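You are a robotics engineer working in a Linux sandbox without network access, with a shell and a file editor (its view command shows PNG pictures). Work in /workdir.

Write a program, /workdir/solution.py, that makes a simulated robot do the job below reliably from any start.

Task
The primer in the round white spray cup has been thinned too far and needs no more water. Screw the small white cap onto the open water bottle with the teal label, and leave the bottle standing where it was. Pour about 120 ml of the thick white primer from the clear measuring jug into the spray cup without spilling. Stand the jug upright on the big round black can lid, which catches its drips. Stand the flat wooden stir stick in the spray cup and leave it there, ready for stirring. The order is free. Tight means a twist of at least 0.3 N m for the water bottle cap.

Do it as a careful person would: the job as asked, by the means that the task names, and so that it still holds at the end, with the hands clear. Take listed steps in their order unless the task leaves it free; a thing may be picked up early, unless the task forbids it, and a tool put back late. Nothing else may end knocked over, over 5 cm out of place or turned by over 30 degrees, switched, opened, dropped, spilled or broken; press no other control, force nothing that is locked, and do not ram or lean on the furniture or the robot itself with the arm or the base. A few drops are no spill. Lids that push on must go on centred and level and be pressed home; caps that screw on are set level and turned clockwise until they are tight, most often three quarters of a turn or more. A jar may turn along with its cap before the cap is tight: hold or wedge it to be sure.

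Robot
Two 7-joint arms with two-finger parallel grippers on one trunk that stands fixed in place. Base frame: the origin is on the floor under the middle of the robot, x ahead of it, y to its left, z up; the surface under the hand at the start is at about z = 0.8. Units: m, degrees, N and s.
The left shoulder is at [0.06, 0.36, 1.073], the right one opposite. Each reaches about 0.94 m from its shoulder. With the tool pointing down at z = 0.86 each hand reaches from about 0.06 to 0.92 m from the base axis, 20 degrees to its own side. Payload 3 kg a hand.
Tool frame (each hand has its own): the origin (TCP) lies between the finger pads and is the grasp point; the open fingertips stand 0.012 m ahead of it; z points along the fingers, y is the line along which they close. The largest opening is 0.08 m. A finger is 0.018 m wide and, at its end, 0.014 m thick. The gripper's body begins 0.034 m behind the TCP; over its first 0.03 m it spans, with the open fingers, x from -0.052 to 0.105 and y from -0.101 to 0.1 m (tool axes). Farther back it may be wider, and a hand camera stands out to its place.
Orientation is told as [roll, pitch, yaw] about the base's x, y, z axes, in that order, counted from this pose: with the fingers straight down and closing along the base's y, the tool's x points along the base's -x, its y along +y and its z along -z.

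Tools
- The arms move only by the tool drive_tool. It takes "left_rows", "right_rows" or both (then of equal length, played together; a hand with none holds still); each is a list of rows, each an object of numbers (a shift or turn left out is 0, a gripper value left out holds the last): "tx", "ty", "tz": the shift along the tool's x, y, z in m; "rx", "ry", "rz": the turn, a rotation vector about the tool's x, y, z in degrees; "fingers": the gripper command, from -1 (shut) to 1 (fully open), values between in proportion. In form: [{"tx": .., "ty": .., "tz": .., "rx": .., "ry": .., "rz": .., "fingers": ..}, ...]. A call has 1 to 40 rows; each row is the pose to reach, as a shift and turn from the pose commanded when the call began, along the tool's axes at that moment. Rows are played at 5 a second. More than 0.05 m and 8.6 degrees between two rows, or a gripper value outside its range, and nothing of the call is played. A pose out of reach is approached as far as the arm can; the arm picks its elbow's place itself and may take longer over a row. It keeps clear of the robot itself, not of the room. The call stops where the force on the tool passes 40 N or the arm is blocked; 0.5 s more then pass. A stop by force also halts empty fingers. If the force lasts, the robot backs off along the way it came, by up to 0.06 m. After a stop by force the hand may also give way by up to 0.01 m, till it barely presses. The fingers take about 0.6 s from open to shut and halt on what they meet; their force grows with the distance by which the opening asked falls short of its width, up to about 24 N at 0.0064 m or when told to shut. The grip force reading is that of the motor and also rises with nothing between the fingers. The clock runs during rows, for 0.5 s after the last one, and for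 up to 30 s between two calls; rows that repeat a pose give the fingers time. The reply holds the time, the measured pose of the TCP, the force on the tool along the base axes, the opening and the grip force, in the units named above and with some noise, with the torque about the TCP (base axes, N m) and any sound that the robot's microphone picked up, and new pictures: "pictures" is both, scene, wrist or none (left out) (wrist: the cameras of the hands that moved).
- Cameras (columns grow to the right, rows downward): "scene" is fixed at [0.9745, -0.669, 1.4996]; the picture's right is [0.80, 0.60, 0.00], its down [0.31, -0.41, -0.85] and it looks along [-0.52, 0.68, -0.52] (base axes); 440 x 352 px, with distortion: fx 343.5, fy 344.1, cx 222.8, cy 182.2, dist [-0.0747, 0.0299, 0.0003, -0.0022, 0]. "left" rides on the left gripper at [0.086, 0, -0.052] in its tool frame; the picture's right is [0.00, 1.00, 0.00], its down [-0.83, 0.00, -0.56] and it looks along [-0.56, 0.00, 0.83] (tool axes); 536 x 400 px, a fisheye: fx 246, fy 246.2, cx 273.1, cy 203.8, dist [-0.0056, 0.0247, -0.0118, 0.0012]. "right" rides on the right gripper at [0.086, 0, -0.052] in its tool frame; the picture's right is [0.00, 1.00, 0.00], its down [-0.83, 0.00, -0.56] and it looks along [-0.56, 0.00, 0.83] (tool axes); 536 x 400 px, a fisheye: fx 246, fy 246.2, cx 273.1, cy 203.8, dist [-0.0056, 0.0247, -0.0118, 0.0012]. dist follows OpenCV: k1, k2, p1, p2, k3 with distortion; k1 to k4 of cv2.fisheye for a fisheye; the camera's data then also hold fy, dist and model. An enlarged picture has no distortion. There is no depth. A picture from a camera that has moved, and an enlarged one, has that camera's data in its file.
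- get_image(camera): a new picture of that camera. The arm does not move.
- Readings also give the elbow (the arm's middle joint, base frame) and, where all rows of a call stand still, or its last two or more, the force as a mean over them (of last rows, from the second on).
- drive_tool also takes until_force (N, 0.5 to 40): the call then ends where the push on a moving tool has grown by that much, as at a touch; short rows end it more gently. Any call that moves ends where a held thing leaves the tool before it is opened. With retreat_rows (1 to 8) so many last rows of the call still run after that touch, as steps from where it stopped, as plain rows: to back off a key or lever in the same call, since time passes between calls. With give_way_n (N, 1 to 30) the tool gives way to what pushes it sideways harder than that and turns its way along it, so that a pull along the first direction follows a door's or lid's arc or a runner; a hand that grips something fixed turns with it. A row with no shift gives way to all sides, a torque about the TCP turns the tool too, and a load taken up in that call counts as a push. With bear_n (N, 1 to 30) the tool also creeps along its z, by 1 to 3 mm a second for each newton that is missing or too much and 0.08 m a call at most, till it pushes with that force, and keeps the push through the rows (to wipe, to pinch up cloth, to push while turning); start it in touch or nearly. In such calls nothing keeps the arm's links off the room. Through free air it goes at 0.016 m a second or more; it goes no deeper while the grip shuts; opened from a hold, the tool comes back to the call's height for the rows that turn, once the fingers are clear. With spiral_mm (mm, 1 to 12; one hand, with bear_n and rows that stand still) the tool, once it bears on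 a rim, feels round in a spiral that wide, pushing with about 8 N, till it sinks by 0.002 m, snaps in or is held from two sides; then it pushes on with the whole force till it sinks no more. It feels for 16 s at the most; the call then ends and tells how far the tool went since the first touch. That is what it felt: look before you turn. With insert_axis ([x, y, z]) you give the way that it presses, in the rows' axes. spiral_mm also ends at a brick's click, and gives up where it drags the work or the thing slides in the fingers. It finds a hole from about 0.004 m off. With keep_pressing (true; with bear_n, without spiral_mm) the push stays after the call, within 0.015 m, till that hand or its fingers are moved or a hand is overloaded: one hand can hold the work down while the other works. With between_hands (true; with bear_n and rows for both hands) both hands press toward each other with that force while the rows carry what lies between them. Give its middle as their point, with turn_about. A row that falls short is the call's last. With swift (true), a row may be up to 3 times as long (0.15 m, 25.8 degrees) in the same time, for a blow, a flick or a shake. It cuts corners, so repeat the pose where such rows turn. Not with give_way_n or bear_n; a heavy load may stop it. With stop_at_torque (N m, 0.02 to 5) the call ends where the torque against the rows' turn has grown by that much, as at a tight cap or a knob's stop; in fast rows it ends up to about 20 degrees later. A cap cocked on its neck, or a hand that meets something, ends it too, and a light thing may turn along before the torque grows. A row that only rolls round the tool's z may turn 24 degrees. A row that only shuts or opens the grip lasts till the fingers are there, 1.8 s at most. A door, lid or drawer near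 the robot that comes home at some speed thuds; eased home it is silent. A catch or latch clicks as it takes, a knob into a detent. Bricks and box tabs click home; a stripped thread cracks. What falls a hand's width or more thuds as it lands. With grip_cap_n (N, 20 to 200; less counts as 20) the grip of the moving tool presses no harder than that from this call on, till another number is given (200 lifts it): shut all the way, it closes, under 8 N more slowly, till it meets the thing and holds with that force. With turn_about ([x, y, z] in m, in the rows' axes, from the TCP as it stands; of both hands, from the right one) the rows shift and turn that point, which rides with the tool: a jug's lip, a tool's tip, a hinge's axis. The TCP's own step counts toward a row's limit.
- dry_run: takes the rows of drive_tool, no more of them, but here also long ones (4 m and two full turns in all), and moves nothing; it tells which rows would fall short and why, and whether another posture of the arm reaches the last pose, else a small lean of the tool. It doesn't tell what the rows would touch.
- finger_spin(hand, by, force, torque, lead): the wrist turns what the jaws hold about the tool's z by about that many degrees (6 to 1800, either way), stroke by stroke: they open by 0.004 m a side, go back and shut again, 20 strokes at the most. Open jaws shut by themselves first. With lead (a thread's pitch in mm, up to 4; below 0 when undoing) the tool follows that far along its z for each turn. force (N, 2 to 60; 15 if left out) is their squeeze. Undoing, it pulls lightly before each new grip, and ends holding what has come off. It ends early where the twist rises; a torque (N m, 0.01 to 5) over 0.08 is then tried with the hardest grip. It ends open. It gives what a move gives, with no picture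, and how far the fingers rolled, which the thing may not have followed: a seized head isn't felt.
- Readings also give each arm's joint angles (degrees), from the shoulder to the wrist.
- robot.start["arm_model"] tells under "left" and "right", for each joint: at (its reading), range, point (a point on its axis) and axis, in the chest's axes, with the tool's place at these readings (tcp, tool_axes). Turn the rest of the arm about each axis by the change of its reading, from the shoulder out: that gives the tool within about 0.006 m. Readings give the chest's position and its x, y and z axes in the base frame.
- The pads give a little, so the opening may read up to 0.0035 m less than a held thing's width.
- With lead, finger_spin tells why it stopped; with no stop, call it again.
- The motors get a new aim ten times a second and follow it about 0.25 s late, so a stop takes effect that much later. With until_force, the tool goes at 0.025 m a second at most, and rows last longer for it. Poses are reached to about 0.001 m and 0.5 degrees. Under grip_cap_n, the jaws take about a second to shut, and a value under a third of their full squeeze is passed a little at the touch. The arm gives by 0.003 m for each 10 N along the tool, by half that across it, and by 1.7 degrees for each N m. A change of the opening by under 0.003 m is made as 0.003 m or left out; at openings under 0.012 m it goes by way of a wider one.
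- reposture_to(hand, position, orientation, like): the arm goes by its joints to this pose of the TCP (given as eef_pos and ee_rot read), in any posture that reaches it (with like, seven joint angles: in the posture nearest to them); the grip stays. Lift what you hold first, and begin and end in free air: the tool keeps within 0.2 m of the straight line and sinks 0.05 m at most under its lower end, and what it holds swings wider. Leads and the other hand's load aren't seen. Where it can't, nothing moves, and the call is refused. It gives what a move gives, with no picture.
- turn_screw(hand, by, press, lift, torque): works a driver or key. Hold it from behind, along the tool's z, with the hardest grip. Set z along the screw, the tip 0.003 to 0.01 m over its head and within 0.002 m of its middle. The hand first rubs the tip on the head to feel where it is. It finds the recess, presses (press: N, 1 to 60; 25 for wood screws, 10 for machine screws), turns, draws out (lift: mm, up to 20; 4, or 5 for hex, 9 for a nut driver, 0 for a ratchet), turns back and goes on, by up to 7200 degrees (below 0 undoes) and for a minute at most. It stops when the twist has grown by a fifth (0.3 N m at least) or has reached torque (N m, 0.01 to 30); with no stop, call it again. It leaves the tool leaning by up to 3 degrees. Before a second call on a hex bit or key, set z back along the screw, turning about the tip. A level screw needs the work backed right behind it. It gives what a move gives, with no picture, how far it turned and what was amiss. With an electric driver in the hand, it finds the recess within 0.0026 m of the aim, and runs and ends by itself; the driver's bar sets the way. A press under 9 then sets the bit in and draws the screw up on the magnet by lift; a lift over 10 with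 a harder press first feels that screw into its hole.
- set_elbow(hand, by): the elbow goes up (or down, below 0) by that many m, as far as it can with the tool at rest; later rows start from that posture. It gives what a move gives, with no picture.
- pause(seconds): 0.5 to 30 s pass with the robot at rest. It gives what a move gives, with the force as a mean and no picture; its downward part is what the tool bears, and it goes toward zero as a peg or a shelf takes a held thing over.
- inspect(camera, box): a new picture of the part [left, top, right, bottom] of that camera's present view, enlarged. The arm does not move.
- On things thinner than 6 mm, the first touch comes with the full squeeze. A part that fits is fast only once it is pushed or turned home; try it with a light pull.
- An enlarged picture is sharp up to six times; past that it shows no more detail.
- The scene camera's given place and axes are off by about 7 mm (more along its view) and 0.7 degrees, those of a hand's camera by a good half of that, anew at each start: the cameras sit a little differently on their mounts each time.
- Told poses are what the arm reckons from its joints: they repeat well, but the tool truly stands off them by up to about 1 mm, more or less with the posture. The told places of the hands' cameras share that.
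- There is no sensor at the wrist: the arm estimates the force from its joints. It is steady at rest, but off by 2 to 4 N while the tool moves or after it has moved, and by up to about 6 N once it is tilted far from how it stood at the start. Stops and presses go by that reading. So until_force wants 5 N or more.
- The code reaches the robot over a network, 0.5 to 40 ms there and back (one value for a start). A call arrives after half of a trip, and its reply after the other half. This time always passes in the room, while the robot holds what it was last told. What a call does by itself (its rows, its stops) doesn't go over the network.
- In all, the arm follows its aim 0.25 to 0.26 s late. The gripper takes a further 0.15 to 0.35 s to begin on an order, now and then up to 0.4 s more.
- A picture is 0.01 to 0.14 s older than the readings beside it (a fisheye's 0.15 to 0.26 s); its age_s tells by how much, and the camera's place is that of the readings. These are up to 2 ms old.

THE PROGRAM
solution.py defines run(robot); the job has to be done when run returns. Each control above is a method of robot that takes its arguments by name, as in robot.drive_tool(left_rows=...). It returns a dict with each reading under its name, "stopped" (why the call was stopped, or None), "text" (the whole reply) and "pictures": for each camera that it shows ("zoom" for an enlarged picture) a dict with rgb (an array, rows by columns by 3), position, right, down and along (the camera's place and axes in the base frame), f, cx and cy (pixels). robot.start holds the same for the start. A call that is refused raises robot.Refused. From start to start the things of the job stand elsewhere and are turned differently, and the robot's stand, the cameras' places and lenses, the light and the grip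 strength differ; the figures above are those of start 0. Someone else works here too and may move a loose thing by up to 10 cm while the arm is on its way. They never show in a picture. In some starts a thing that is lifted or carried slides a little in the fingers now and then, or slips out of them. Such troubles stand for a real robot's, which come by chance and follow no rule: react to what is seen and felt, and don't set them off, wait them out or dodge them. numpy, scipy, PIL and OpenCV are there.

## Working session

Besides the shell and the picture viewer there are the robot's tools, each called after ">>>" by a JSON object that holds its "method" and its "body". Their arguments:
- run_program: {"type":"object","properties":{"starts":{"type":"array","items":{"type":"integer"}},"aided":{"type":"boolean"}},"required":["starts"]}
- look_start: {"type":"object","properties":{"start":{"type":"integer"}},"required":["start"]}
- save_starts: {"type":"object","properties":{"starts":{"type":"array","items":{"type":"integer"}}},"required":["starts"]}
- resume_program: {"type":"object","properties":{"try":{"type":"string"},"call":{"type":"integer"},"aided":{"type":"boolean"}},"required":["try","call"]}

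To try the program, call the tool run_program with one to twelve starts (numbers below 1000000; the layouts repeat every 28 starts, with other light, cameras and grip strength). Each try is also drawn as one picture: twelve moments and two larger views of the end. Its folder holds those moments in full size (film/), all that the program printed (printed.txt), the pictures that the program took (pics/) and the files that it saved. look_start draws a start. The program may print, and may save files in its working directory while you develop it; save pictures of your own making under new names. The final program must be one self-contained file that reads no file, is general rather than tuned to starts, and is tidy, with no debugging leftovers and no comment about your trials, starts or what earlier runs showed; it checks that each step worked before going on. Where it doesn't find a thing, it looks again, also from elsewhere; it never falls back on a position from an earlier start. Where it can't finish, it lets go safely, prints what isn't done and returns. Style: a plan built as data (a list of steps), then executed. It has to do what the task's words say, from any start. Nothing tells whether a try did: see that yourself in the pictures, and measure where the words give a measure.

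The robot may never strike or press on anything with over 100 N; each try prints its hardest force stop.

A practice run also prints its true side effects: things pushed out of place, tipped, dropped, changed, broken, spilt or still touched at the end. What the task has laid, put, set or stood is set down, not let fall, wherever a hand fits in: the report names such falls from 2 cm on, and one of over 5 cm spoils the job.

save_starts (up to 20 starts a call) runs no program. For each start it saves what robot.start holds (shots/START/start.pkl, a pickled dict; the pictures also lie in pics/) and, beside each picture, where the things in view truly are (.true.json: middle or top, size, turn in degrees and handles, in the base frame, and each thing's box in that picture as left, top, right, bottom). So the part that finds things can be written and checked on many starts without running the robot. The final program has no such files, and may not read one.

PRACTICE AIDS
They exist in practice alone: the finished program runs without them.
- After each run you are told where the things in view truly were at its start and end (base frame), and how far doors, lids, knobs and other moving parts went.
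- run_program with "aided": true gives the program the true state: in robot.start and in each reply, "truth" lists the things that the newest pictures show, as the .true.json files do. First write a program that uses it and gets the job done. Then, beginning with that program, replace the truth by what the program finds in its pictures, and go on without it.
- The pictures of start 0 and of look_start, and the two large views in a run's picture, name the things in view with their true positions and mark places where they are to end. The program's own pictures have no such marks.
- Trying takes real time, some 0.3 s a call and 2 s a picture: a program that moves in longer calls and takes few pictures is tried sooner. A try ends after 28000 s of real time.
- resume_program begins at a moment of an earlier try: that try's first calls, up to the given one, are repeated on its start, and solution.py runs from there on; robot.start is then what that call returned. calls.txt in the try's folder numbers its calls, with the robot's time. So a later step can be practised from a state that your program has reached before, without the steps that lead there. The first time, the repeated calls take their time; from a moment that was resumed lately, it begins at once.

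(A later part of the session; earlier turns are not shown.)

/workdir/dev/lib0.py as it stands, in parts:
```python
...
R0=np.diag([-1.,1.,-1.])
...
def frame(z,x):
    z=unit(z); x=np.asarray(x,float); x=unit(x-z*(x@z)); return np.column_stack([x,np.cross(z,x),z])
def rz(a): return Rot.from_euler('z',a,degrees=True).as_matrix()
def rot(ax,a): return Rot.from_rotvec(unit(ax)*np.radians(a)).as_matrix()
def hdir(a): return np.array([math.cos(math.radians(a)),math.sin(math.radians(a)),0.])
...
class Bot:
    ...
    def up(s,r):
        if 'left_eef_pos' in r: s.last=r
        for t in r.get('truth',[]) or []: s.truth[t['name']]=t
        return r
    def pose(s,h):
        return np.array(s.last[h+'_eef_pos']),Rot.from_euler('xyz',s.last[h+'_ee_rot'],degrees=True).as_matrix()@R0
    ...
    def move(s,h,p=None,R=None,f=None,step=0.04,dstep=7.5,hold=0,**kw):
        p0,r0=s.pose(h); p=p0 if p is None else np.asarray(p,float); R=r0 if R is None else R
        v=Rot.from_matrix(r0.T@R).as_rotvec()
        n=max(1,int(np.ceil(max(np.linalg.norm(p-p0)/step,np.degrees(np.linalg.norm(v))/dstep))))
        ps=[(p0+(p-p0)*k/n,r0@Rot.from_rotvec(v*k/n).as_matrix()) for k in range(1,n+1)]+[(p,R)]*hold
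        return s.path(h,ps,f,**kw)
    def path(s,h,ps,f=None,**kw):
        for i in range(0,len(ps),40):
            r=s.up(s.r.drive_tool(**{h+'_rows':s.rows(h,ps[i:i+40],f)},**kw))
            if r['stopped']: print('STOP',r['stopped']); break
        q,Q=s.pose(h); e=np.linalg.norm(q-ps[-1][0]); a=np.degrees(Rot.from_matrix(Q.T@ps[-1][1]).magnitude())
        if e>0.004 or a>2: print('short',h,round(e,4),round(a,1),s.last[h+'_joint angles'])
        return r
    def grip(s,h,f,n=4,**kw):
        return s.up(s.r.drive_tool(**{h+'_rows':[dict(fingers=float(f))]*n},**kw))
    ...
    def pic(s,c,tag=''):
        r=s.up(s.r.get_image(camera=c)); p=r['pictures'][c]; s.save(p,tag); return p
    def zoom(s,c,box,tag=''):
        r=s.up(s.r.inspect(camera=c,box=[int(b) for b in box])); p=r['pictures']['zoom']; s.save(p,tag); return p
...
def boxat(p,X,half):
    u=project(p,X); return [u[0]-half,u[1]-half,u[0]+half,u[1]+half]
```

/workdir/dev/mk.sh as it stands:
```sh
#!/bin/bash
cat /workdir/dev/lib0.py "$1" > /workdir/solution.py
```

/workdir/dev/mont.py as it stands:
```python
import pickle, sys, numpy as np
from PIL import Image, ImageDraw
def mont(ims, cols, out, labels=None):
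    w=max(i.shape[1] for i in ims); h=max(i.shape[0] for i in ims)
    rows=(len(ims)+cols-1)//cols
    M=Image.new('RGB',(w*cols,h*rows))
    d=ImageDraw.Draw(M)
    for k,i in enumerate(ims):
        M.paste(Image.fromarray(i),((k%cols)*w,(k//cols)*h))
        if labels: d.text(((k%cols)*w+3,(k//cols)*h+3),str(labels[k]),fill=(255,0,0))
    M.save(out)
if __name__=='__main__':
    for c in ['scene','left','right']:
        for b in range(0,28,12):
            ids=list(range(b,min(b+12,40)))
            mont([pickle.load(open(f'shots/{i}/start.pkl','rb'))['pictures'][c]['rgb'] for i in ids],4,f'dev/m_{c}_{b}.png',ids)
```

>>> {"method": "run_program", "body": {"starts": [0,1,2,3,4,5,6,7,8,9,10,11], "aided": true}}

```text
start 0: the program ran to its end; ended at 34 s after 19 calls; force stops 0; side effects: none; picture: runs/008_start0/film.png
truly, at the start (base frame, m): water bottle middle [0.386, -0.261, 0.899], turned -81.0 degrees; measuring jug middle [0.475, 0.018, 0.872], turned 87.0 degrees; spray cup middle [0.852, 0.028, 0.86], turned 4.0 degrees; primer can lid middle [0.48, 0.28, 0.804], turned -90.0 degrees; stir stick middle [0.338, 0.05, 0.802], turned -97.0 degrees; water bottle cap middle [0.47, -0.25, 0.805], turned -90.0 degrees
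truly, at the end (base frame, m): water bottle middle [0.386, -0.261, 0.899], turned -81.0 degrees; measuring jug middle [0.475, 0.018, 0.872], turned 87.0 degrees; spray cup middle [0.852, 0.028, 0.86], turned 4.0 degrees; primer can lid middle [0.48, 0.28, 0.804], turned -90.0 degrees; stir stick middle [0.338, 0.05, 0.802], turned -97.0 degrees; water bottle cap middle [0.47, -0.25, 0.805], turned -90.0 degrees; gun battery middle [0.706, 0.764, 1.031], turned -6.0 degrees
truly, parts that move: gun battery latch turns from 0 (shut) to 45 (open) degrees: -0 at the start, -0 to -0 on the way, -0 at the end

start 1: the program ran to its end; ended at 34 s after 19 calls; force stops 0; side effects: none; picture: runs/008_start1/film.png
truly, at the start (base frame, m): water bottle middle [0.454, -0.36, 0.899], turned -35.0 degrees; measuring jug middle [0.494, -0.013, 0.872], turned -89.0 degrees; spray cup middle [0.673, -0.162, 0.86], turned 170.0 degrees; primer can lid middle [0.48, 0.28, 0.804], turned -90.0 degrees; stir stick middle [0.344, -0.098, 0.802], turned 108.0 degrees; water bottle cap middle [0.47, -0.25, 0.805], turned -90.0 degrees
truly, at the end (base frame, m): water bottle middle [0.454, -0.36, 0.899], turned -35.0 degrees; measuring jug middle [0.494, -0.013, 0.872], turned -89.0 degrees; spray cup middle [0.673, -0.162, 0.86], turned 170.0 degrees; primer can lid middle [0.48, 0.28, 0.804], turned -90.0 degrees; stir stick middle [0.344, -0.098, 0.802], turned 108.0 degrees; water bottle cap middle [0.47, -0.25, 0.805], turned -90.0 degrees; primer can bail middle [1.01, -0.022, 0.917], turned to 127.0 degrees (shut 127.0, open 0.0)
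truly, parts that move: gun battery latch turns from 0 (shut) to 45 (open) degrees: -0 at the start, -0 to -0 on the way, -0 at the end; primer can bail turns from 127 (shut) to 0 (open) degrees: 127 at the start, 127 to 127 on the way, 127 at the end

start 2: the program ran to its end; ended at 34 s after 19 calls; force stops 0; side effects: none; picture: runs/008_start2/film.png
truly, at the start (base frame, m): water bottle middle [0.395, -0.177, 0.899], turned 12.0 degrees; measuring jug middle [0.39, 0.029, 0.872], turned -86.0 degrees; spray cup middle [0.858, -0.129, 0.86], turned -121.0 degrees; primer can lid middle [0.38, 0.28, 0.804], turned -90.0 degrees; stir stick middle [0.27, -0.05, 0.802], turned -90.0 degrees
truly, at the end (base frame, m): water bottle middle [0.395, -0.177, 0.899], turned 12.0 degrees; measuring jug middle [0.39, 0.029, 0.872], turned -86.0 degrees; spray cup middle [0.858, -0.129, 0.86], turned -121.0 degrees; primer can lid middle [0.38, 0.28, 0.804], turned -90.0 degrees; stir stick middle [0.27, -0.05, 0.802], turned -90.0 degrees; dust sheet middle [0.875, -0.05, 0.8], its own corners [[0.475, 0.57, 0.8], [0.475, -0.67, 0.8], [1.275, -0.67, 0.8], [1.275, 0.57, 0.8]], 100% lying open; spray gun middle [0.676, 0.757, 0.911], turned -6.0 degrees; spray gun flow knob middle [0.71, 0.753, 0.999], turned to 90.0 degrees (shut 0.0, open 180.0)
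truly, parts that move: gun battery latch turns from 0 (shut) to 45 (open) degrees: -0 at the start, -0 to -0 on the way, -0 at the end; spray gun flow knob turns from 0 (shut) to 180 (open) degrees: 90 at the start, 90 to 90 on the way, 90 at the end

start 3: the program ran to its end; ended at 34 s after 19 calls; force stops 0; side effects: none; picture: runs/008_start3/film.png
truly, at the start (base frame, m): water bottle middle [0.564, -0.047, 0.899], turned 32.0 degrees; measuring jug middle [0.529, 0.119, 0.872], turned 63.0 degrees; spray cup middle [0.766, 0.215, 0.86], turned 98.0 degrees; primer can lid middle [0.53, 0.33, 0.804], turned -90.0 degrees; stir stick middle [0.402, -0.195, 0.802], turned 92.0 degrees; water bottle cap middle [0.52, -0.2, 0.805], turned -90.0 degrees
truly, at the end (base frame, m): water bottle middle [0.564, -0.047, 0.899], turned 32.0 degrees; measuring jug middle [0.529, 0.119, 0.872], turned 63.0 degrees; spray cup middle [0.766, 0.215, 0.86], turned 98.0 degrees; primer can lid middle [0.53, 0.33, 0.804], turned -90.0 degrees; stir stick middle [0.402, -0.195, 0.802], turned 92.0 degrees; water bottle cap middle [0.52, -0.2, 0.805], turned -90.0 degrees

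start 4: the program ran to its end; ended at 34 s after 19 calls; force stops 0; side effects: none; picture: runs/008_start4/film.png
truly, at the start (base frame, m): water bottle middle [0.348, -0.12, 0.899], turned 93.0 degrees; measuring jug middle [0.41, 0.065, 0.872], turned -90.0 degrees; spray cup middle [0.694, -0.124, 0.86], turned -146.0 degrees; primer can lid middle [0.38, 0.28, 0.804], turned -90.0 degrees; stir stick middle [0.282, -0.196, 0.802], turned 87.0 degrees; water bottle cap middle [0.37, -0.25, 0.805], turned -90.0 degrees
truly, at the end (base frame, m): water bottle middle [0.348, -0.12, 0.899], turned 93.0 degrees; measuring jug middle [0.41, 0.065, 0.872], turned -90.0 degrees; spray cup middle [0.694, -0.124, 0.86], turned -146.0 degrees; primer can lid middle [0.38, 0.28, 0.804], turned -90.0 degrees; stir stick middle [0.282, -0.196, 0.802], turned 87.0 degrees; dust sheet middle [0.875, -0.05, 0.8], its own corners [[0.475, 0.57, 0.8], [0.475, -0.67, 0.8], [1.275, -0.67, 0.8], [1.275, 0.57, 0.8]], 100% lying open; water bottle cap middle [0.37, -0.25, 0.805], turned -90.0 degrees; spray gun middle [0.676, 0.757, 0.911], turned -6.0 degrees; spray gun flow knob middle [0.71, 0.753, 0.999], turned to 90.0 degrees (shut 0.0, open 180.0)
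truly, parts that move: gun battery latch turns from 0 (shut) to 45 (open) degrees: -0 at the start, -0 to -0 on the way, -0 at the end; spray gun flow knob turns from 0 (shut) to 180 (open) degrees: 90 at the start, 90 to 90 on the way, 90 at the end

start 5: the program ran to its end; ended at 35 s after 19 calls; force stops 0; side effects: none; picture: runs/008_start5/film.png
truly, at the start (base frame, m): water bottle middle [0.336, -0.233, 0.899], turned 45.0 degrees; measuring jug middle [0.364, -0.03, 0.872], turned 81.0 degrees; spray cup middle [0.611, -0.016, 0.86], turned -76.0 degrees; primer can lid middle [0.38, 0.18, 0.804], turned -90.0 degrees; stir stick middle [0.225, -0.115, 0.802], turned 90.0 degrees
truly, at the end (base frame, m): water bottle middle [0.336, -0.233, 0.899], turned 45.0 degrees; measuring jug middle [0.364, -0.03, 0.872], turned 81.0 degrees; spray cup middle [0.611, -0.016, 0.86], turned -76.0 degrees; primer can lid middle [0.38, 0.18, 0.804], turned -90.0 degrees; stir stick middle [0.225, -0.115, 0.802], turned 90.0 degrees; gun battery latch middle [0.546, 0.67, 1.032], turned to -0.0 degrees (shut 0.0, open 45.0); gun battery middle [0.606, 0.664, 1.031], turned -6.0 degrees; spray gun middle [0.676, 0.657, 0.911], turned -6.0 degrees; spray gun flow knob middle [0.71, 0.653, 0.999], turned to 90.0 degrees (shut 0.0, open 180.0); paint can key middle [0.784, 0.121, 0.803], turned -51.0 degrees; spray gun trigger middle [0.658, 0.659, 0.898], turned to -0.0 degrees (shut 0.0, open 15.0); dust sheet middle [0.875, -0.15, 0.8], its own corners [[0.475, 0.47, 0.8], [0.475, -0.77, 0.8], [1.275, -0.77, 0.8], [1.275, 0.47, 0.8]], 100% lying open
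truly, parts that move: gun battery latch turns from 0 (shut) to 45 (open) degrees: -0 at the start, -0 to -0 on the way, -0 at the end; spray gun trigger turns from 0 (shut) to 15 (open) degrees: -0 at the start, -0 to -0 on the way, -0 at the end; spray gun flow knob turns from 0 (shut) to 180 (open) degrees: 90 at the start, 90 to 90 on the way, 90 at the end

start 6: the program ran to its end; ended at 33 s after 19 calls; force stops 0; side effects: none; picture: runs/008_start6/film.png
truly, at the start (base frame, m): water bottle middle [0.513, -0.069, 0.899], turned 124.0 degrees; measuring jug middle [0.51, 0.115, 0.872], turned -90.0 degrees; spray cup middle [0.738, -0.056, 0.86], turned 80.0 degrees; primer can lid middle [0.48, 0.33, 0.804], turned -90.0 degrees; stir stick middle [0.356, 0.082, 0.802], turned -110.0 degrees; water bottle cap middle [0.47, -0.2, 0.805], turned -90.0 degrees
truly, at the end (base frame, m): water bottle middle [0.513, -0.069, 0.899], turned 124.0 degrees; measuring jug middle [0.51, 0.115, 0.872], turned -90.0 degrees; spray cup middle [0.738, -0.056, 0.86], turned 80.0 degrees; primer can lid middle [0.48, 0.33, 0.804], turned -90.0 degrees; stir stick middle [0.356, 0.082, 0.802], turned -110.0 degrees; water bottle cap middle [0.47, -0.2, 0.805], turned -90.0 degrees; dust sheet middle [0.975, 0.0, 0.8], its own corners [[0.575, 0.62, 0.8], [0.575, -0.62, 0.8], [1.375, -0.62, 0.8], [1.375, 0.62, 0.8]], 100% lying open

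start 7: the program ran to its end; ended at 35 s after 19 calls; force stops 0; side effects: none; picture: runs/008_start7/film.png
truly, at the start (base frame, m): water bottle middle [0.437, -0.224, 0.899], turned -6.0 degrees; measuring jug middle [0.424, -0.039, 0.872], turned 105.0 degrees; spray cup middle [0.803, -0.111, 0.86], turned -95.0 degrees; primer can lid middle [0.43, 0.23, 0.804], turned -90.0 degrees; stir stick middle [0.306, -0.059, 0.802], turned -90.0 degrees; water bottle cap middle [0.42, -0.3, 0.805], turned -90.0 degrees
truly, at the end (base frame, m): water bottle middle [0.437, -0.224, 0.899], turned -6.0 degrees; measuring jug middle [0.424, -0.039, 0.872], turned 105.0 degrees; spray cup middle [0.803, -0.111, 0.86], turned -95.0 degrees; primer can lid middle [0.43, 0.23, 0.804], turned -90.0 degrees; stir stick middle [0.306, -0.059, 0.802], turned -90.0 degrees; primer can bail middle [1.001, -0.203, 0.917], turned to 127.0 degrees (shut 127.0, open 0.0); primer can middle [1.003, -0.148, 0.894], turned 150.0 degrees; dust sheet middle [0.925, -0.1, 0.8], its own corners [[0.525, 0.52, 0.8], [0.525, -0.72, 0.8], [1.325, -0.72, 0.8], [1.325, 0.52, 0.8]], 100% lying open; gun battery middle [0.656, 0.714, 1.031], turned -6.0 degrees; paint can key middle [0.834, 0.171, 0.803], turned -51.0 degrees; spray gun middle [0.726, 0.707, 0.911], turned -6.0 degrees
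truly, parts that move: gun battery latch turns from 0 (shut) to 45 (open) degrees: -0 at the start, -0 to -0 on the way, -0 at the end; primer can bail turns from 127 (shut) to 0 (open) degrees: 127 at the start, 127 to 127 on the way, 127 at the end

start 8: the program ran to its end; ended at 34 s after 19 calls; force stops 0; side effects: none; picture: runs/008_start8/film.png
truly, at the start (base frame, m): water bottle middle [0.403, 0.022, 0.899], turned -32.0 degrees; measuring jug middle [0.338, 0.196, 0.872], turned -11.0 degrees; spray cup middle [0.623, -0.135, 0.86], turned -152.0 degrees; primer can lid middle [0.43, 0.38, 0.804], turned -90.0 degrees; stir stick middle [0.278, -0.052, 0.802], turned 84.0 degrees
truly, at the end (base frame, m): water bottle middle [0.403, 0.022, 0.899], turned -32.0 degrees; measuring jug middle [0.338, 0.196, 0.872], turned -11.0 degrees; spray cup middle [0.623, -0.135, 0.86], turned -152.0 degrees; primer can lid middle [0.43, 0.38, 0.804], turned -90.0 degrees; stir stick middle [0.278, -0.052, 0.802], turned 84.0 degrees; water bottle cap middle [0.42, -0.15, 0.805], turned -90.0 degrees

start 9: the program ran to its end; ended at 34 s after 19 calls; force stops 0; side effects: none; picture: runs/008_start9/film.png
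truly, at the start (base frame, m): water bottle middle [0.387, -0.363, 0.899], turned -91.0 degrees; measuring jug middle [0.41, 0.065, 0.872], turned -90.0 degrees; spray cup middle [0.729, 0.004, 0.86], turned -80.0 degrees; primer can lid middle [0.38, 0.28, 0.804], turned -90.0 degrees; stir stick middle [0.254, -0.071, 0.802], turned -86.0 degrees; water bottle cap middle [0.37, -0.25, 0.805], turned -90.0 degrees
truly, at the end (base frame, m): water bottle middle [0.387, -0.363, 0.899], turned -91.0 degrees; measuring jug middle [0.41, 0.065, 0.872], turned -90.0 degrees; spray cup middle [0.729, 0.004, 0.86], turned -80.0 degrees; primer can lid middle [0.38, 0.28, 0.804], turned -90.0 degrees; stir stick middle [0.254, -0.071, 0.802], turned -86.0 degrees; water bottle cap middle [0.37, -0.25, 0.805], turned -90.0 degrees
truly, parts that move: gun battery latch turns from 0 (shut) to 45 (open) degrees: -0 at the start, -0 to -0 on the way, -0 at the end; spray gun flow knob turns from 0 (shut) to 180 (open) degrees: 90 at the start, 90 to 90 on the way, 90 at the end

start 10: the program ran to its end; ended at 33 s after 19 calls; force stops 0; side effects: none; picture: runs/008_start10/film.png
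truly, at the start (base frame, m): water bottle middle [0.442, -0.102, 0.899], turned 21.0 degrees; measuring jug middle [0.413, 0.066, 0.872], turned -91.0 degrees; spray cup middle [0.657, 0.197, 0.86], turned 23.0 degrees; primer can lid middle [0.43, 0.33, 0.804], turned -90.0 degrees; stir stick middle [0.32, 0.0, 0.802], turned -90.0 degrees; water bottle cap middle [0.42, -0.2, 0.805], turned -90.0 degrees
truly, at the end (base frame, m): water bottle middle [0.442, -0.102, 0.899], turned 21.0 degrees; measuring jug middle [0.413, 0.066, 0.872], turned -91.0 degrees; spray cup middle [0.657, 0.197, 0.86], turned 23.0 degrees; primer can lid middle [0.43, 0.33, 0.804], turned -90.0 degrees; stir stick middle [0.32, 0.0, 0.802], turned -90.0 degrees; water bottle cap middle [0.42, -0.2, 0.805], turned -90.0 degrees; gun battery latch middle [0.596, 0.82, 1.032], turned to -0.0 degrees (shut 0.0, open 45.0)
truly, parts that move: gun battery latch turns from 0 (shut) to 45 (open) degrees: -0 at the start, -0 to -0 on the way, -0 at the end

start 11: the program ran to its end; ended at 36 s after 19 calls; force stops 0; side effects: none; picture: runs/008_start11/film.png
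truly, at the start (base frame, m): water bottle middle [0.391, -0.22, 0.899], turned 104.0 degrees; measuring jug middle [0.375, -0.061, 0.872], turned -66.0 degrees; spray cup middle [0.704, -0.363, 0.86], turned 55.0 degrees; primer can lid middle [0.38, 0.18, 0.804], turned -90.0 degrees; stir stick middle [0.27, -0.15, 0.802], turned -90.0 degrees; water bottle cap middle [0.37, -0.35, 0.805], turned -90.0 degrees
truly, at the end (base frame, m): water bottle middle [0.391, -0.22, 0.899], turned 104.0 degrees; measuring jug middle [0.375, -0.061, 0.872], turned -66.0 degrees; spray cup middle [0.704, -0.363, 0.86], turned 55.0 degrees; primer can lid middle [0.38, 0.18, 0.804], turned -90.0 degrees; stir stick middle [0.27, -0.15, 0.802], turned -90.0 degrees; gun battery latch middle [0.546, 0.67, 1.032], turned to -0.0 degrees (shut 0.0, open 45.0); gun battery middle [0.606, 0.664, 1.031], turned -6.0 degrees; spray gun middle [0.676, 0.657, 0.911], turned -6.0 degrees; spray gun flow knob middle [0.71, 0.653, 0.999], turned to 90.0 degrees (shut 0.0, open 180.0); water bottle cap middle [0.37, -0.35, 0.805], turned -90.0 degrees; dust sheet middle [0.875, -0.15, 0.8], its own corners [[0.475, 0.47, 0.8], [0.475, -0.77, 0.8], [1.275, -0.77, 0.8], [1.275, 0.47, 0.8]], 100% lying open; spray gun switch middle [0.762, 0.648, 0.996], slid to 0.0 (shut 0.0, open 0.012); spray gun trigger middle [0.658, 0.659, 0.898], turned to -0.0 degrees (shut 0.0, open 15.0)
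truly, parts that move: primer can bail turns from 127 (shut) to 0 (open) degrees: 127 at the start, 127 to 127 on the way, 127 at the end; gun battery latch turns from 0 (shut) to 45 (open) degrees: -0 at the start, -0 to -0 on the way, -0 at the end; spray gun flow knob turns from 0 (shut) to 180 (open) degrees: 90 at the start, 90 to 90 on the way, 90 at the end; spray gun switch slides from 0 (shut) to 12 (open) mm: 0 at the start, 0 to 0 on the way, 0 at the end; spray gun trigger turns from 0 (shut) to 15 (open) degrees: -0 at the start, -0 to -0 on the way, -0 at the end
```

```bash
cd /workdir; mkdir -p parts
cat > parts/10_geometry.py <<'E'
import itertools
import math
from collections import namedtuple

import cv2
import numpy as np
from scipy import ndimage, optimize
from scipy.spatial.transform import Rotation

# ----------------------------------------------------------------------------- geometry

X, Y, Z = np.eye(3)
DOWN = np.diag([-1.0, 1.0, -1.0])       # the tool's axes with the fingers straight down
BENCH = 0.80


class Trouble(Exception):
    """A step did not work out; the message says what was seen or felt."""


def unit(v):
    v = np.asarray(v, float)
    return v / np.linalg.norm(v, axis=-1, keepdims=True)


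def turn(axis, degrees):
    return Rotation.from_rotvec(unit(axis) * math.radians(degrees)).as_matrix()


def heading(degrees):
    """Level unit vectors for one or many azimuths."""
    a = np.radians(degrees)
    return np.stack([np.cos(a), np.sin(a), np.zeros_like(a)], -1)


def azimuth(v):
    return math.degrees(math.atan2(v[1], v[0]))


def wrap(degrees):
    return (degrees + 180.0) % 360.0 - 180.0


def at(place, z):
    return np.array([place[0], place[1], z], float)


def apart(a, b):
    """The level distance between two places."""
    return math.hypot(a[0] - b[0], a[1] - b[1])


class Pose:
    """A rigid frame: its origin p and its axes as the columns of R."""

    def __init__(self, p=(0, 0, 0), R=np.eye(3)):
        self.p, self.R = np.asarray(p, float), np.asarray(R, float)

    def __matmul__(self, other):
        if isinstance(other, Pose):
            return Pose(self.p + self.R @ other.p, self.R @ other.R)
        return np.asarray(other, float) @ self.R.T + self.p

    def __add__(self, shift):
        return Pose(self.p + shift, self.R)

    def inverse(self):
        return Pose(-self.R.T @ self.p, self.R.T)

    def nudged(self, step):
        """This frame after a shift (m) and a turn (rad) along its own axes."""
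        return self @ Pose(step[:3], Rotation.from_rotvec(step[3:]).as_matrix())

    def turn_to(self, other):
        """The rotation vector (degrees, own axes) that leads to the other frame."""
        return Rotation.from_matrix(self.R.T @ other.R).as_rotvec(degrees=True)

    def gap(self, other):
        """Distance (m) and angle (degrees) to the other frame."""
        return np.linalg.norm(other.p - self.p), np.linalg.norm(self.turn_to(other))

    def toward(self, other, share):
        part = Rotation.from_rotvec(self.turn_to(other) * share, degrees=True).as_matrix()
        return Pose(self.p + (other.p - self.p) * share, self.R @ part)


def tool_axes(yaw, lean=0.0):
    """Fingers down, leaning `lean` degrees toward the azimuth `yaw`, with the camera behind them."""
    return turn(Z, yaw) @ turn(Y, -lean) @ DOWN

E
cat > parts/20_view.py <<'E'

# ----------------------------------------------------------------------------- pictures

class View:
    """A picture with its camera; `mount` corrects the told place of a hand's camera."""

    def __init__(self, picture, tool=None, opening=0.08, mount=np.zeros(6)):
        self.rgb = np.asarray(picture["rgb"], np.float32)
        axes = np.column_stack([picture[k] for k in ("right", "down", "along")])
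        self.told = Pose(picture["position"], Rotation.from_matrix(axes).as_matrix())
        self.pose = self.told.nudged(mount)
        self.focal = np.array([picture["f"], picture.get("fy", picture["f"])])
        self.centre = np.array([picture["cx"], picture["cy"]])
        self.model, self.dist = picture.get("model"), picture.get("dist")
        self.tool, self.opening = tool, opening
        self.clear = self._clear_pixels()

    def project(self, points):
        x, y, z = np.moveaxis((np.asarray(points, float) - self.pose.p) @ self.pose.R, -1, 0)
        k = self.dist
        if self.model == "fisheye":
            r = np.hypot(x, y) + 1e-12
            t = np.minimum(np.arctan2(r, z), 1.5)
            gain = t * np.polyval([k[3], k[2], k[1], k[0], 1], t * t) / r
            a, b = x * gain, y * gain
        else:
            z = np.maximum(z, 1e-4)
            a, b = x / z, y / z
            if self.model == "radial":
                r2 = np.minimum(a * a + b * b, 1.5)
                gain = np.polyval([k[4], k[1], k[0], 1], r2)
                a, b = (a * gain + 2 * k[2] * a * b + k[3] * (r2 + 2 * a * a),
                        b * gain + 2 * k[3] * a * b + k[2] * (r2 + 2 * b * b))
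        return np.stack([a, b], -1) * self.focal + self.centre

    def _clear_pixels(self):
        """1 where neither the hand's own parts nor the rim of the lens are in the way."""
        height, width = self.rgb.shape[:2]
        clear = np.zeros((height, width), np.uint8)
        clear[2:-2, 2:-2] = 1
        if self.model == "fisheye":
            v, u = np.mgrid[:height, :width]
            clear[np.hypot(u - self.centre[0], v - self.centre[1]) > 0.485 * width] = 0
        if self.tool is None:
            return clear
        half = self.opening / 2
        boxes = [((-0.03, 0.022), (y, y + 0.02), (-0.06, -0.033)) for y in np.arange(-0.1, 0.09, 0.02)]
        for side in (-1, 1):
            boxes.append(((-0.011, 0.011), (side * (half - 0.002), side * (half + 0.016)), (-0.014, 0.014)))
            boxes.append(((-0.013, 0.013), (side * (half + 0.002), side * (half + 0.028)), (-0.034, -0.008)))
        for box in boxes:
            corners = self.project(self.tool @ np.array(list(itertools.product(*box))))
            cv2.fillConvexPoly(clear, cv2.convexHull(np.clip(corners, -9000, 9000).astype(np.int32)), 0)
        return clear

    def read(self, image, pixels):
        """Values of an image of this view's size at these pixels; 0 outside."""
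        flat = np.clip(pixels, -9, 9000).reshape(-1, 2).astype(np.float32)
        padded = np.zeros((-(-len(flat) // 1024) * 1024, 2), np.float32)
        padded[:len(flat)] = flat
        values = cv2.remap(image, padded.reshape(-1, 1024, 2), None, cv2.INTER_LINEAR)
        return values.reshape(len(padded), *image.shape[2:])[:len(flat)].reshape(pixels.shape[:-1] + image.shape[2:])

    def sample(self, points):
        """The colours at these points of the room, and whether the view shows them."""
        pixels = self.project(points)
        return self.read(self.rgb, pixels), self.read(self.clear, pixels) > 0


def grid(x_range, y_range, step, z=BENCH):
    x, y = np.meshgrid(np.arange(*x_range, step), np.arange(*y_range, step), indexing="ij")
    return np.stack([x, y, np.full_like(x, z)], -1)


def blur(image, sigma):
    return cv2.GaussianBlur(np.asarray(image, np.float32), (0, 0), sigma)


def woodiness(rgb):
    return (rgb[..., 0] - rgb[..., 2]) / (rgb[..., 0] + 10)


def calibrate(views):
    """The correction of one camera's mount that makes the bench's grain agree in all its views."""
    step = 0.002
    points = grid((0.2, 0.9), (-0.75, 0.75), step)
    mount = np.zeros(6)
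    prior = np.diag(1 / np.array([0.005] * 3 + [0.01] * 3) ** 2)
    for sigma in (3.0, 3.0, 2.0, 2.0, 1.2, 1.2, 1.0, 1.0):
        layers = []
        for view in views:
            view.pose = view.told.nudged(mount)
            rgb, seen = view.sample(points)
            ray = points - view.pose.p
            wood = seen & (woodiness(cv2.blur(rgb, (3, 3))) > 0.15) & (unit(ray)[..., 2] < -0.55)
            grey = np.log(rgb[..., 1] + rgb[..., 2] + 20)
            fine, broad = (blur(grey * wood, s) / (blur(wood, s) + 1e-6) for s in (sigma, 3 * sigma + 1))
            grain = fine - broad
            grain /= np.sqrt(blur(grain * grain * wood, 10) / (blur(wood, 10) + 1e-6)) + 0.005
            gx, gy = np.gradient(grain, step)
            pull = np.stack([gx, gy, -(gx * ray[..., 0] + gy * ray[..., 1]) / ray[..., 2]], -1)
            slope = -np.concatenate([pull @ view.pose.R, np.cross(ray, pull) @ view.pose.R], -1)
            layers.append((grain, slope, blur(wood, 2 + sigma) > 0.97))
        normal, push, agreement = prior.copy(), -prior @ mount, []
        for (grain_a, slope_a, ok_a), (grain_b, slope_b, ok_b) in itertools.combinations(layers, 2):
            both = ok_a & ok_b
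            error, slope = (grain_a - grain_b)[both], (slope_a - slope_b)[both]
            local = blur((grain_a - grain_b) ** 2 * both, 6)[both]
            weight = 0.05 / (0.1 + local + error ** 2)
            normal += (slope.T * weight) @ slope
            push -= slope.T @ (weight * error)
            agreement.append(error)
        mount = mount + np.linalg.solve(normal, push)
    for view in views:
        view.pose = view.told.nudged(mount)
    errors = np.abs(np.concatenate(agreement))
    return mount, len(errors) > 3000 and np.median(errors) < 0.5

E
cat > dev/load.py <<'E'
import glob, pickle, sys, time, os
from PIL import Image, ImageDraw
for _f in sorted(glob.glob('/workdir/parts/*.py')): exec(compile(open(_f).read(),_f,'exec'))
np.set_printoptions(precision=4,suppress=True,linewidth=200)
sys.path.insert(0,'/workdir/dev')
from mont import mont
def toolpose(d): return Pose(d['pos'],Rotation.from_euler('xyz',d['rot'],degrees=True).as_matrix()@DOWN)
def mkview(d,mount=np.zeros(6)): return View(d['pic'],toolpose(d),d['width'],mount)
def dataset(run):
    data=pickle.load(open(run+'/data.pkl','rb'))
    mf=run+'/mount.pkl'
    if not os.path.exists(mf):
        pickle.dump({h:calibrate([mkview(d) for d in data if d['hand']==h and d['tag'].startswith('survey')])[0] for h in('left','right')},open(mf,'wb'))
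    m=pickle.load(open(mf,'rb'))
    V={}
    for d in data:
        v=mkview(d,m[d['hand']]); v.truth=d['truth']; V[d['tag']+(d['hand'][0] if d['tag'].startswith('survey') else '')]=v
    return V,data[-1]['truth']
def draw(v,pts=(),col=(255,0,0),img=None,sc=1):
    im=np.clip(v.rgb,0,255).astype(np.uint8).copy() if img is None else img
    if sc!=1 and img is None: im=cv2.resize(im,None,fx=sc,fy=sc,interpolation=cv2.INTER_CUBIC)
    if len(pts):
        for u in (v.project(np.asarray(pts).reshape(-1,3))+0.5)*sc-0.5:
            if np.all(np.abs(u)<5000): cv2.circle(im,(int(round(u[0])),int(round(u[1]))),0,col,-1)
    return im
E
cat > dev/t_cal.py <<'E'
exec(open('/workdir/dev/load.py').read())
for i in range(12):
    data=pickle.load(open(f'runs/008_start{i}/data.pkl','rb'))
    for h in('left','right'):
        vs=[mkview(d) for d in data if d['hand']==h and d['tag'].startswith('survey')]
        t=time.time(); m,ok=calibrate(vs); dt=time.time()-t
        m2,_=calibrate([vs[0],vs[1],vs[3]]); m3,_=calibrate(vs[:3])
        print(i,h,np.round(m[:3]*1000,1),np.round(np.degrees(m[3:]),2),ok,round(dt,1),'| d',np.round((m2-m)[:3]*1000,1),np.round((m3-m)[:3]*1000,1))
    if i==0:
        mont([(v.rgb*(0.5+0.5*v.clear[...,None])).astype(np.uint8) for v in vs],4,'dev/v.png')
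E
python3 dev/t_cal.py
```

```text
0 left [-0.3  1.1 -2.4] [ 0.35 -0.29  0.08] True 2.0 | d [ 0.2  0.  -0. ] [-0.1  0.4  0. ]
0 right [-4.1  0.4  3.4] [ 0.23  0.16 -0.29] True 1.9 | d [ 0.7 -0.5 -0.1] [-0.4 -0.4 -0.1]
1 left [  0.7   0.8 -10.7] [-0.1  -0.23 -0.22] True 2.0 | d [ 0.1 -0.1 -0. ] [-0.1  1.   0.1]
1 right [-1.7 -2.1  2.4] [ 0.21 -0.04 -0.22] True 1.9 | d [0.6 0.1 0. ] [-0.6  0.3  0.1]
2 left [ 1.5 -3.9 -5.5] [-0.07 -0.05 -0.38] True 2.0 | d [ 0.  -0.4  0.1] [0.6 1.1 0.2]
2 right [0.2 1.4 2.9] [-0.4   0.    0.04] True 1.8 | d [ 0.4  0.2 -0. ] [0.4 0.8 0.1]
3 left [-2.2  0.1 -1.8] [-0.03 -0.13 -0.2 ] True 1.8 | d [ 0.1 -0.  -0. ] [-0.4  0.4  0.1]
3 right [-0.6 -0.5 -1.1] [0.15 0.08 0.14] True 1.8 | d [0.4 0.1 0. ] [-0.4  0.5  0.1]
4 left [ 1.3 -3.1 -3.2] [-0.1  -0.3   0.13] True 1.8 | d [0.1 0.  0.1] [0.4 0.9 0.2]
4 right [ 1.7 -0.4  1.1] [ 0.21 -0.17  0.01] True 1.8 | d [ 0.5  0.1 -0. ] [-0.2  0.4  0.1]
5 left [-0.7  3.1 -4.9] [-0.58 -0.42 -0.14] True 1.8 | d [0.1 0.1 0.1] [0.3 1.5 0.2]
5 right [0.1 1.4 4.7] [-0.38  0.08 -0.34] True 1.8 | d [ 0.9 -0.3 -0.2] [-0.   0.3  0.1]
6 left [ 2.3 -3.9 -8.5] [0.29 0.15 0.31] True 1.8 | d [-0.   0.1  0. ] [0.2 1.4 0.4]
6 right [-1.3 -2.8 -5.9] [-0.3   0.2  -0.33] True 1.8 | d [ 0.5 -0.1  0. ] [-0.   0.4  0.1]
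7 left [ 1.4 -3.5  5.5] [-0.01 -0.41 -0.03] True 1.8 | d [-0.   0.1  0. ] [-0.1  0.8  0.2]
7 right [-0.6 -1.1 -0.5] [-0.27 -0.16 -0.15] True 1.9 | d [0.4 0.6 0.2] [0.4 0.3 0.2]
8 left [0.7 2.5 4.1] [-0.46  0.15  0.1 ] True 1.8 | d [-0.2 -0.3 -0.1] [-0.1  0.7  0.1]
8 right [ 2.4 -4.5 -5.7] [-0.03  0.26 -0.36] True 1.9 | d [ 1.1  0.6 -0.1] [-0.  -0.  -0.1]
9 left [2.5 0.  2. ] [-0.29  0.14  0.1 ] True 2.0 | d [-0.2  0.4 -0. ] [ 1.1  0.6 -0.7]
9 right [  0.8   4.3 -11.2] [ 0.34 -0.19  0.24] True 1.8 | d [0.4 0.4 0. ] [ 0.5 -0.3 -0.2]
10 left [ 2.3  0.9 -4.8] [-0.09  0.32 -0.01] True 2.1 | d [ 0.  -0.1  0. ] [-0.4  1.2  0.5]
10 right [-3.5  1.4  5.6] [-0.07  0.35  0.01] True 2.0 | d [1.1 0.7 0.1] [0.6 0.7 0.2]
11 left [ 2.9 -0.   4.6] [0.26 0.02 0.17] True 2.1 | d [-0.  -0.2  0.1] [0.1 0.7 0.1]
11 right [ 1.3 -4.1  6. ] [-0.38 -0.32  0.01] True 2.0 | d [0.6 0.5 0.1] [-0.2 -0.4 -0.3]
```

View /workdir/dev/v.png

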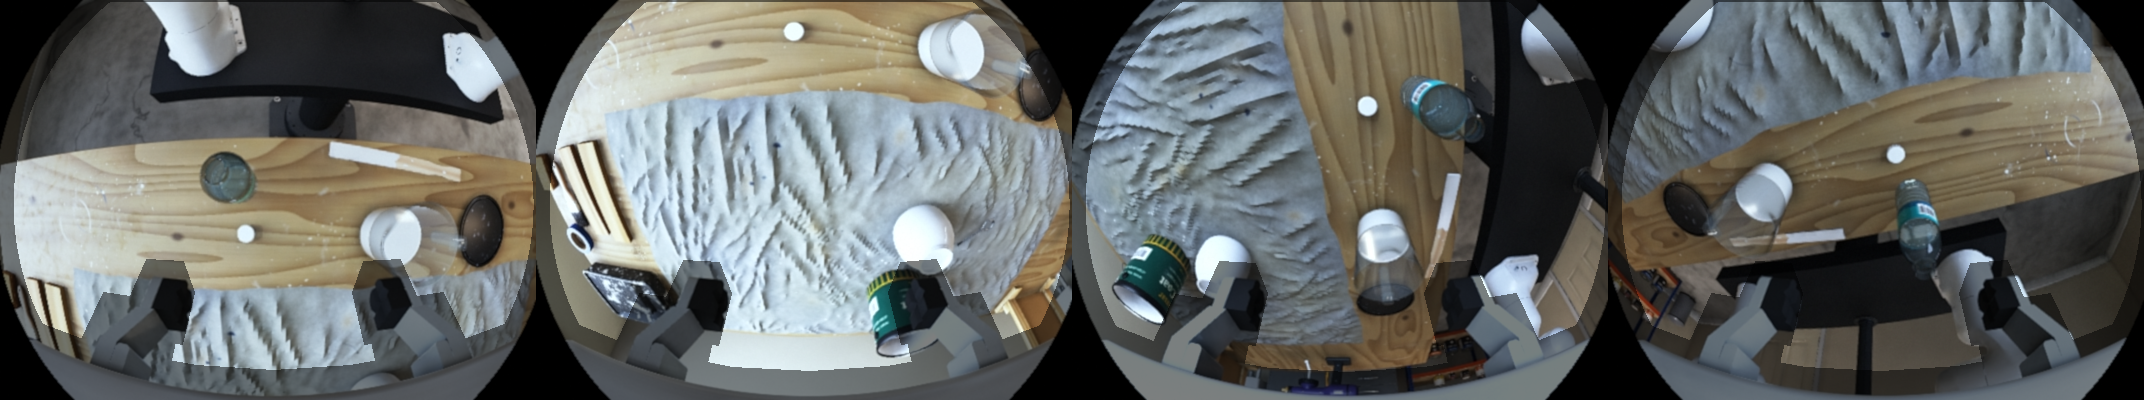

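```bash
cd /workdir; cat > dev/t_show.py <<'E'
exec(open('/workdir/dev/load.py').read())
ims=[];lab=[]
for tag in ['jug_z','jug2_z','cup_z','bottle2_z']:
    for i in (1,3,6,8,9,11):
        V,T=dataset(f'runs/008_start{i}')
        ims.append(cv2.resize(draw(V[tag]),(330,330),interpolation=cv2.INTER_AREA)); lab.append(f'{i} {tag}')
mont(ims,6,'dev/v.png',lab)
for i in range(12): dataset(f'runs/008_start{i}')
E
python3 dev/t_show.py
```

```text
(no output)
```

View /workdir/dev/v.png

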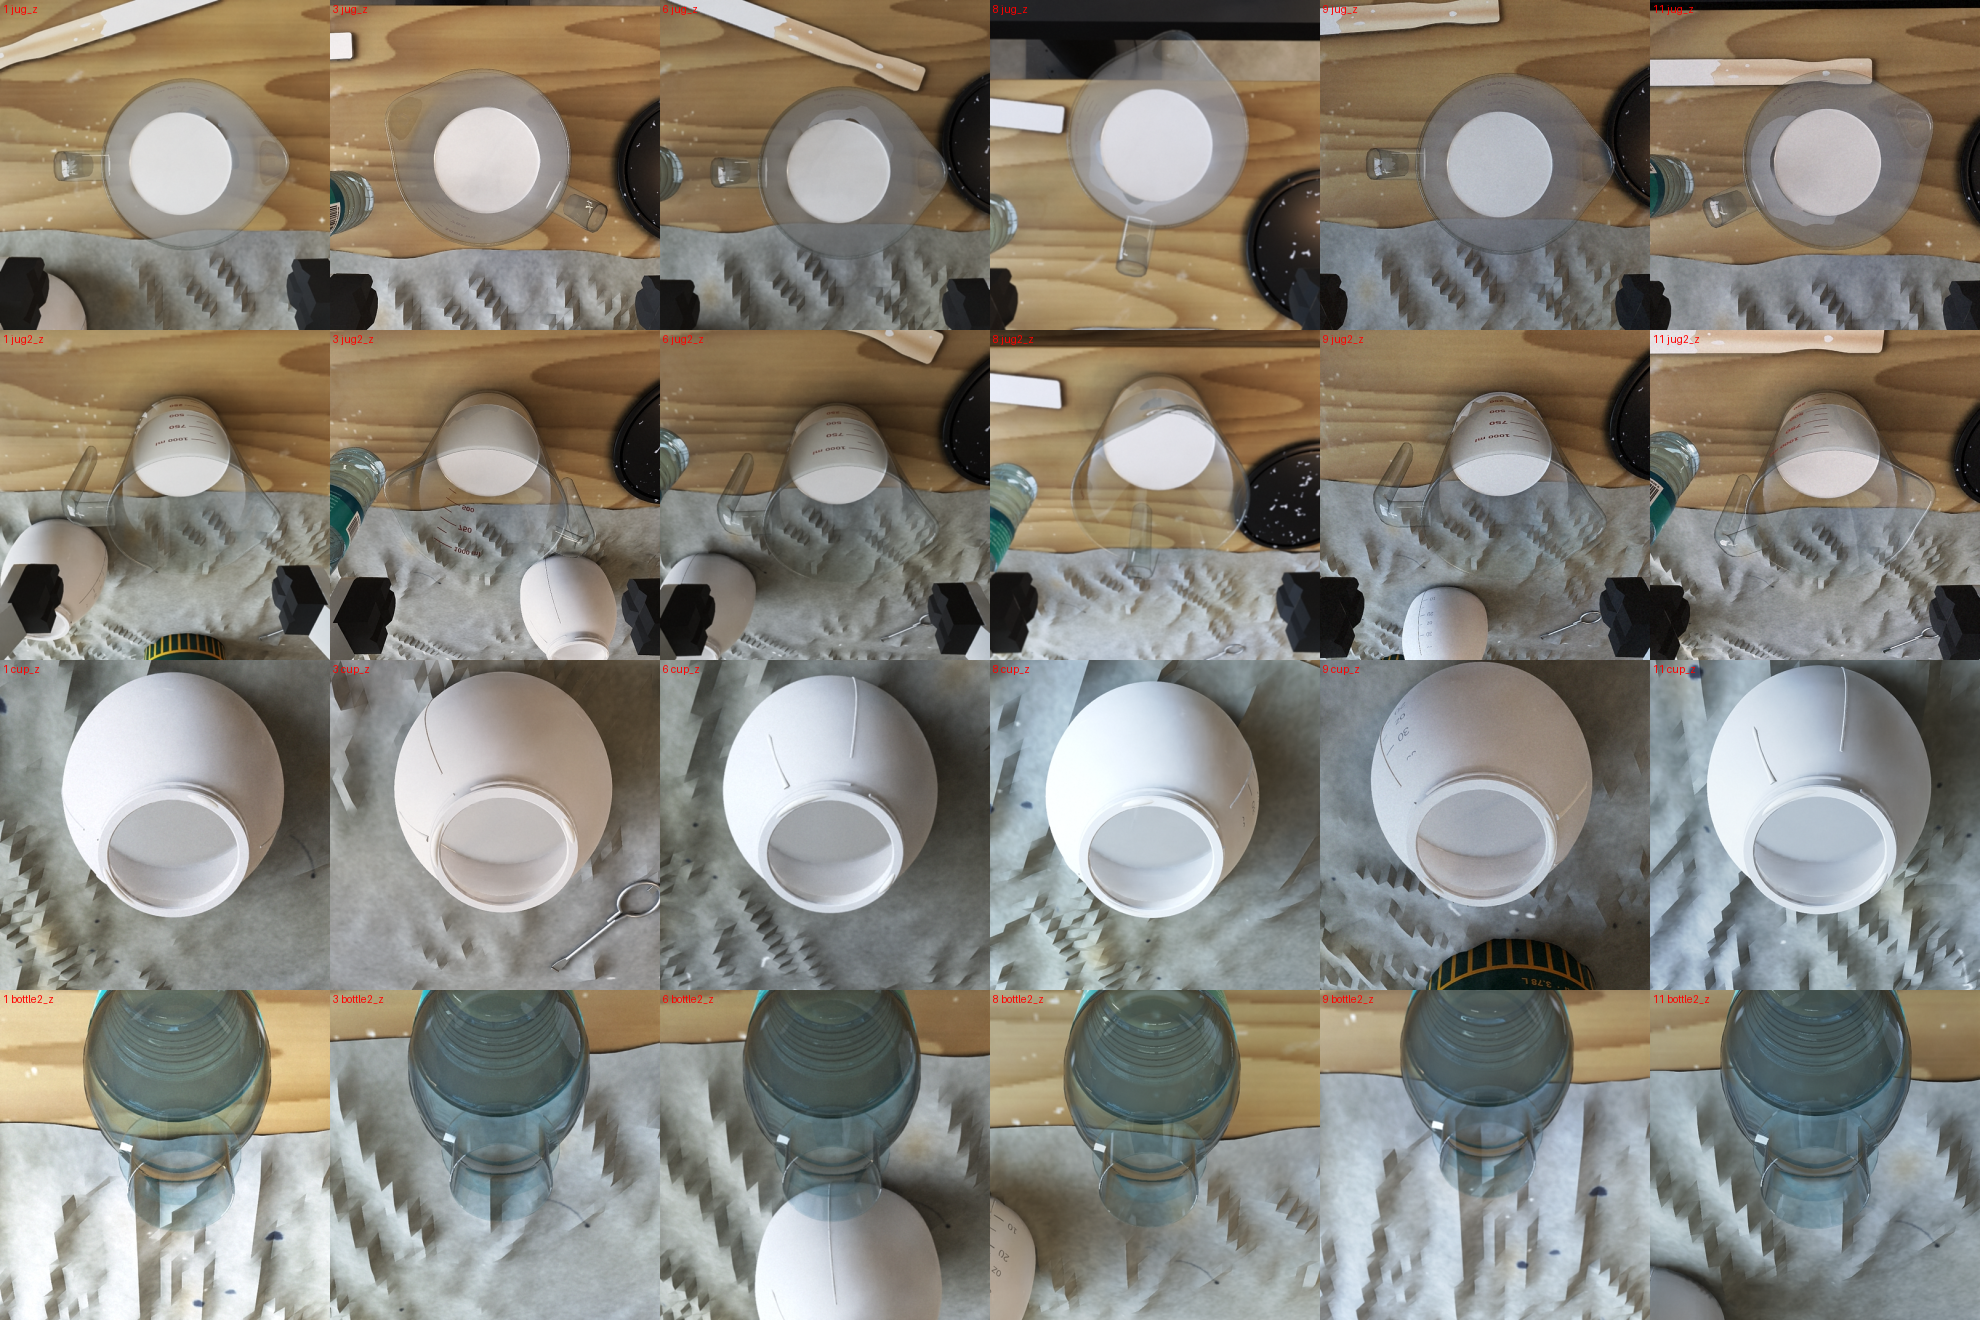

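```bash
cd /workdir; cat > dev/e7.py <<'E'
def run(robot):
    b=Bot(robot); T=b.truth; Z=np.array([0,0,1.])
    h='right'; o='left'
    def S(tag,r=None):
        l=b.last; print('   ',tag,l['clock'],l[h+'_eef_pos'],l[h+'_ee_rot'],'F',l[h+'_ft_force'],'T',l[h+'_ft_torque'],'w',l[h+'_width'],l['stopped'])
    def tt(tag):
        b.zoom(o,bx,tag); print(tag,[(k[6:],T[k]['centre'],T[k]['yaw'],T[k]['tilt'],T[k]['foot_top_z']) for k in('water bottle','water bottle cap')])
    Ro=frame(-np.array([0,1.,0])*np.cos(0.0),Z); Ro=rot([1,0,0],-20)@Ro
    b.move(o,[0.45,0.30,1.25],Ro)
    b.move(h,[0.45,-0.15,1.15],R0,hold=2); pic=b.pic(o,'full'); b.zoom(o,np.clip(boxat(pic,[0.45,-0.15,1.27],100),0,400),'hand0'); print(b.last['right_eef_pos'],b.last['right_ee_rot'])
    b.move(h,[0.45,-0.15,1.15],rz(90)@R0,hold=2); b.zoom(o,np.clip(boxat(pic,[0.45,-0.15,1.27],100),0,400),'hand90'); print(b.last['right_eef_pos'],b.last['right_ee_rot'])
    b.pic(h)
    cap=np.array(T['water bottle cap']['centre']); bot=np.array(T['water bottle']['centre'])
    Ro=frame(hdir(-70),Z); po=bot-0.25*hdir(-70); po[2]=1.02; b.move(o,po,Ro,hold=2); pic=b.pic(o); bx=boxat(pic,bot+0.1*Z,35)
    Rg=rz(60)@R0
    b.move(h,[cap[0],cap[1],1.1],Rg,f=0.3); b.move(h,[cap[0],cap[1],0.83],Rg); b.move(h,[cap[0],cap[1],0.8135],Rg,step=0.005,hold=1); b.pic(h,'atcap')
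    b.grip(h,-1,5); S('closed'); b.move(h,[cap[0],cap[1],1.05],Rg); pic2=b.pic(h,'capinhand'); 
    b.move(h,[bot[0],bot[1],1.05],rz(90)@R0); b.move(h,[bot[0],bot[1],1.018],hold=2); tt('above'); b.pic(h,'aboveown')
    b.move(h,[bot[0],bot[1],0.995],step=0.002,until_force=6); S('touch'); tt('touch')
    for k in range(3):
        r=b.up(robot.drive_tool(right_rows=[dict(rz=8.0*(i+1)) for i in range(7)],bear_n=8,stop_at_torque=0.35)); S('turn'); tt('turn%d'%k)
    r=b.up(robot.finger_spin(hand=h,by=360,force=24,torque=0.4,lead=3)); print(r['text'][:600]); tt('spin')
    p,R=b.pose(h); b.grip(h,0.3); b.move(h,p+0.05*Z); tt('end')
E
dev/mk.sh dev/e7.py
```

```text
(no output)
```

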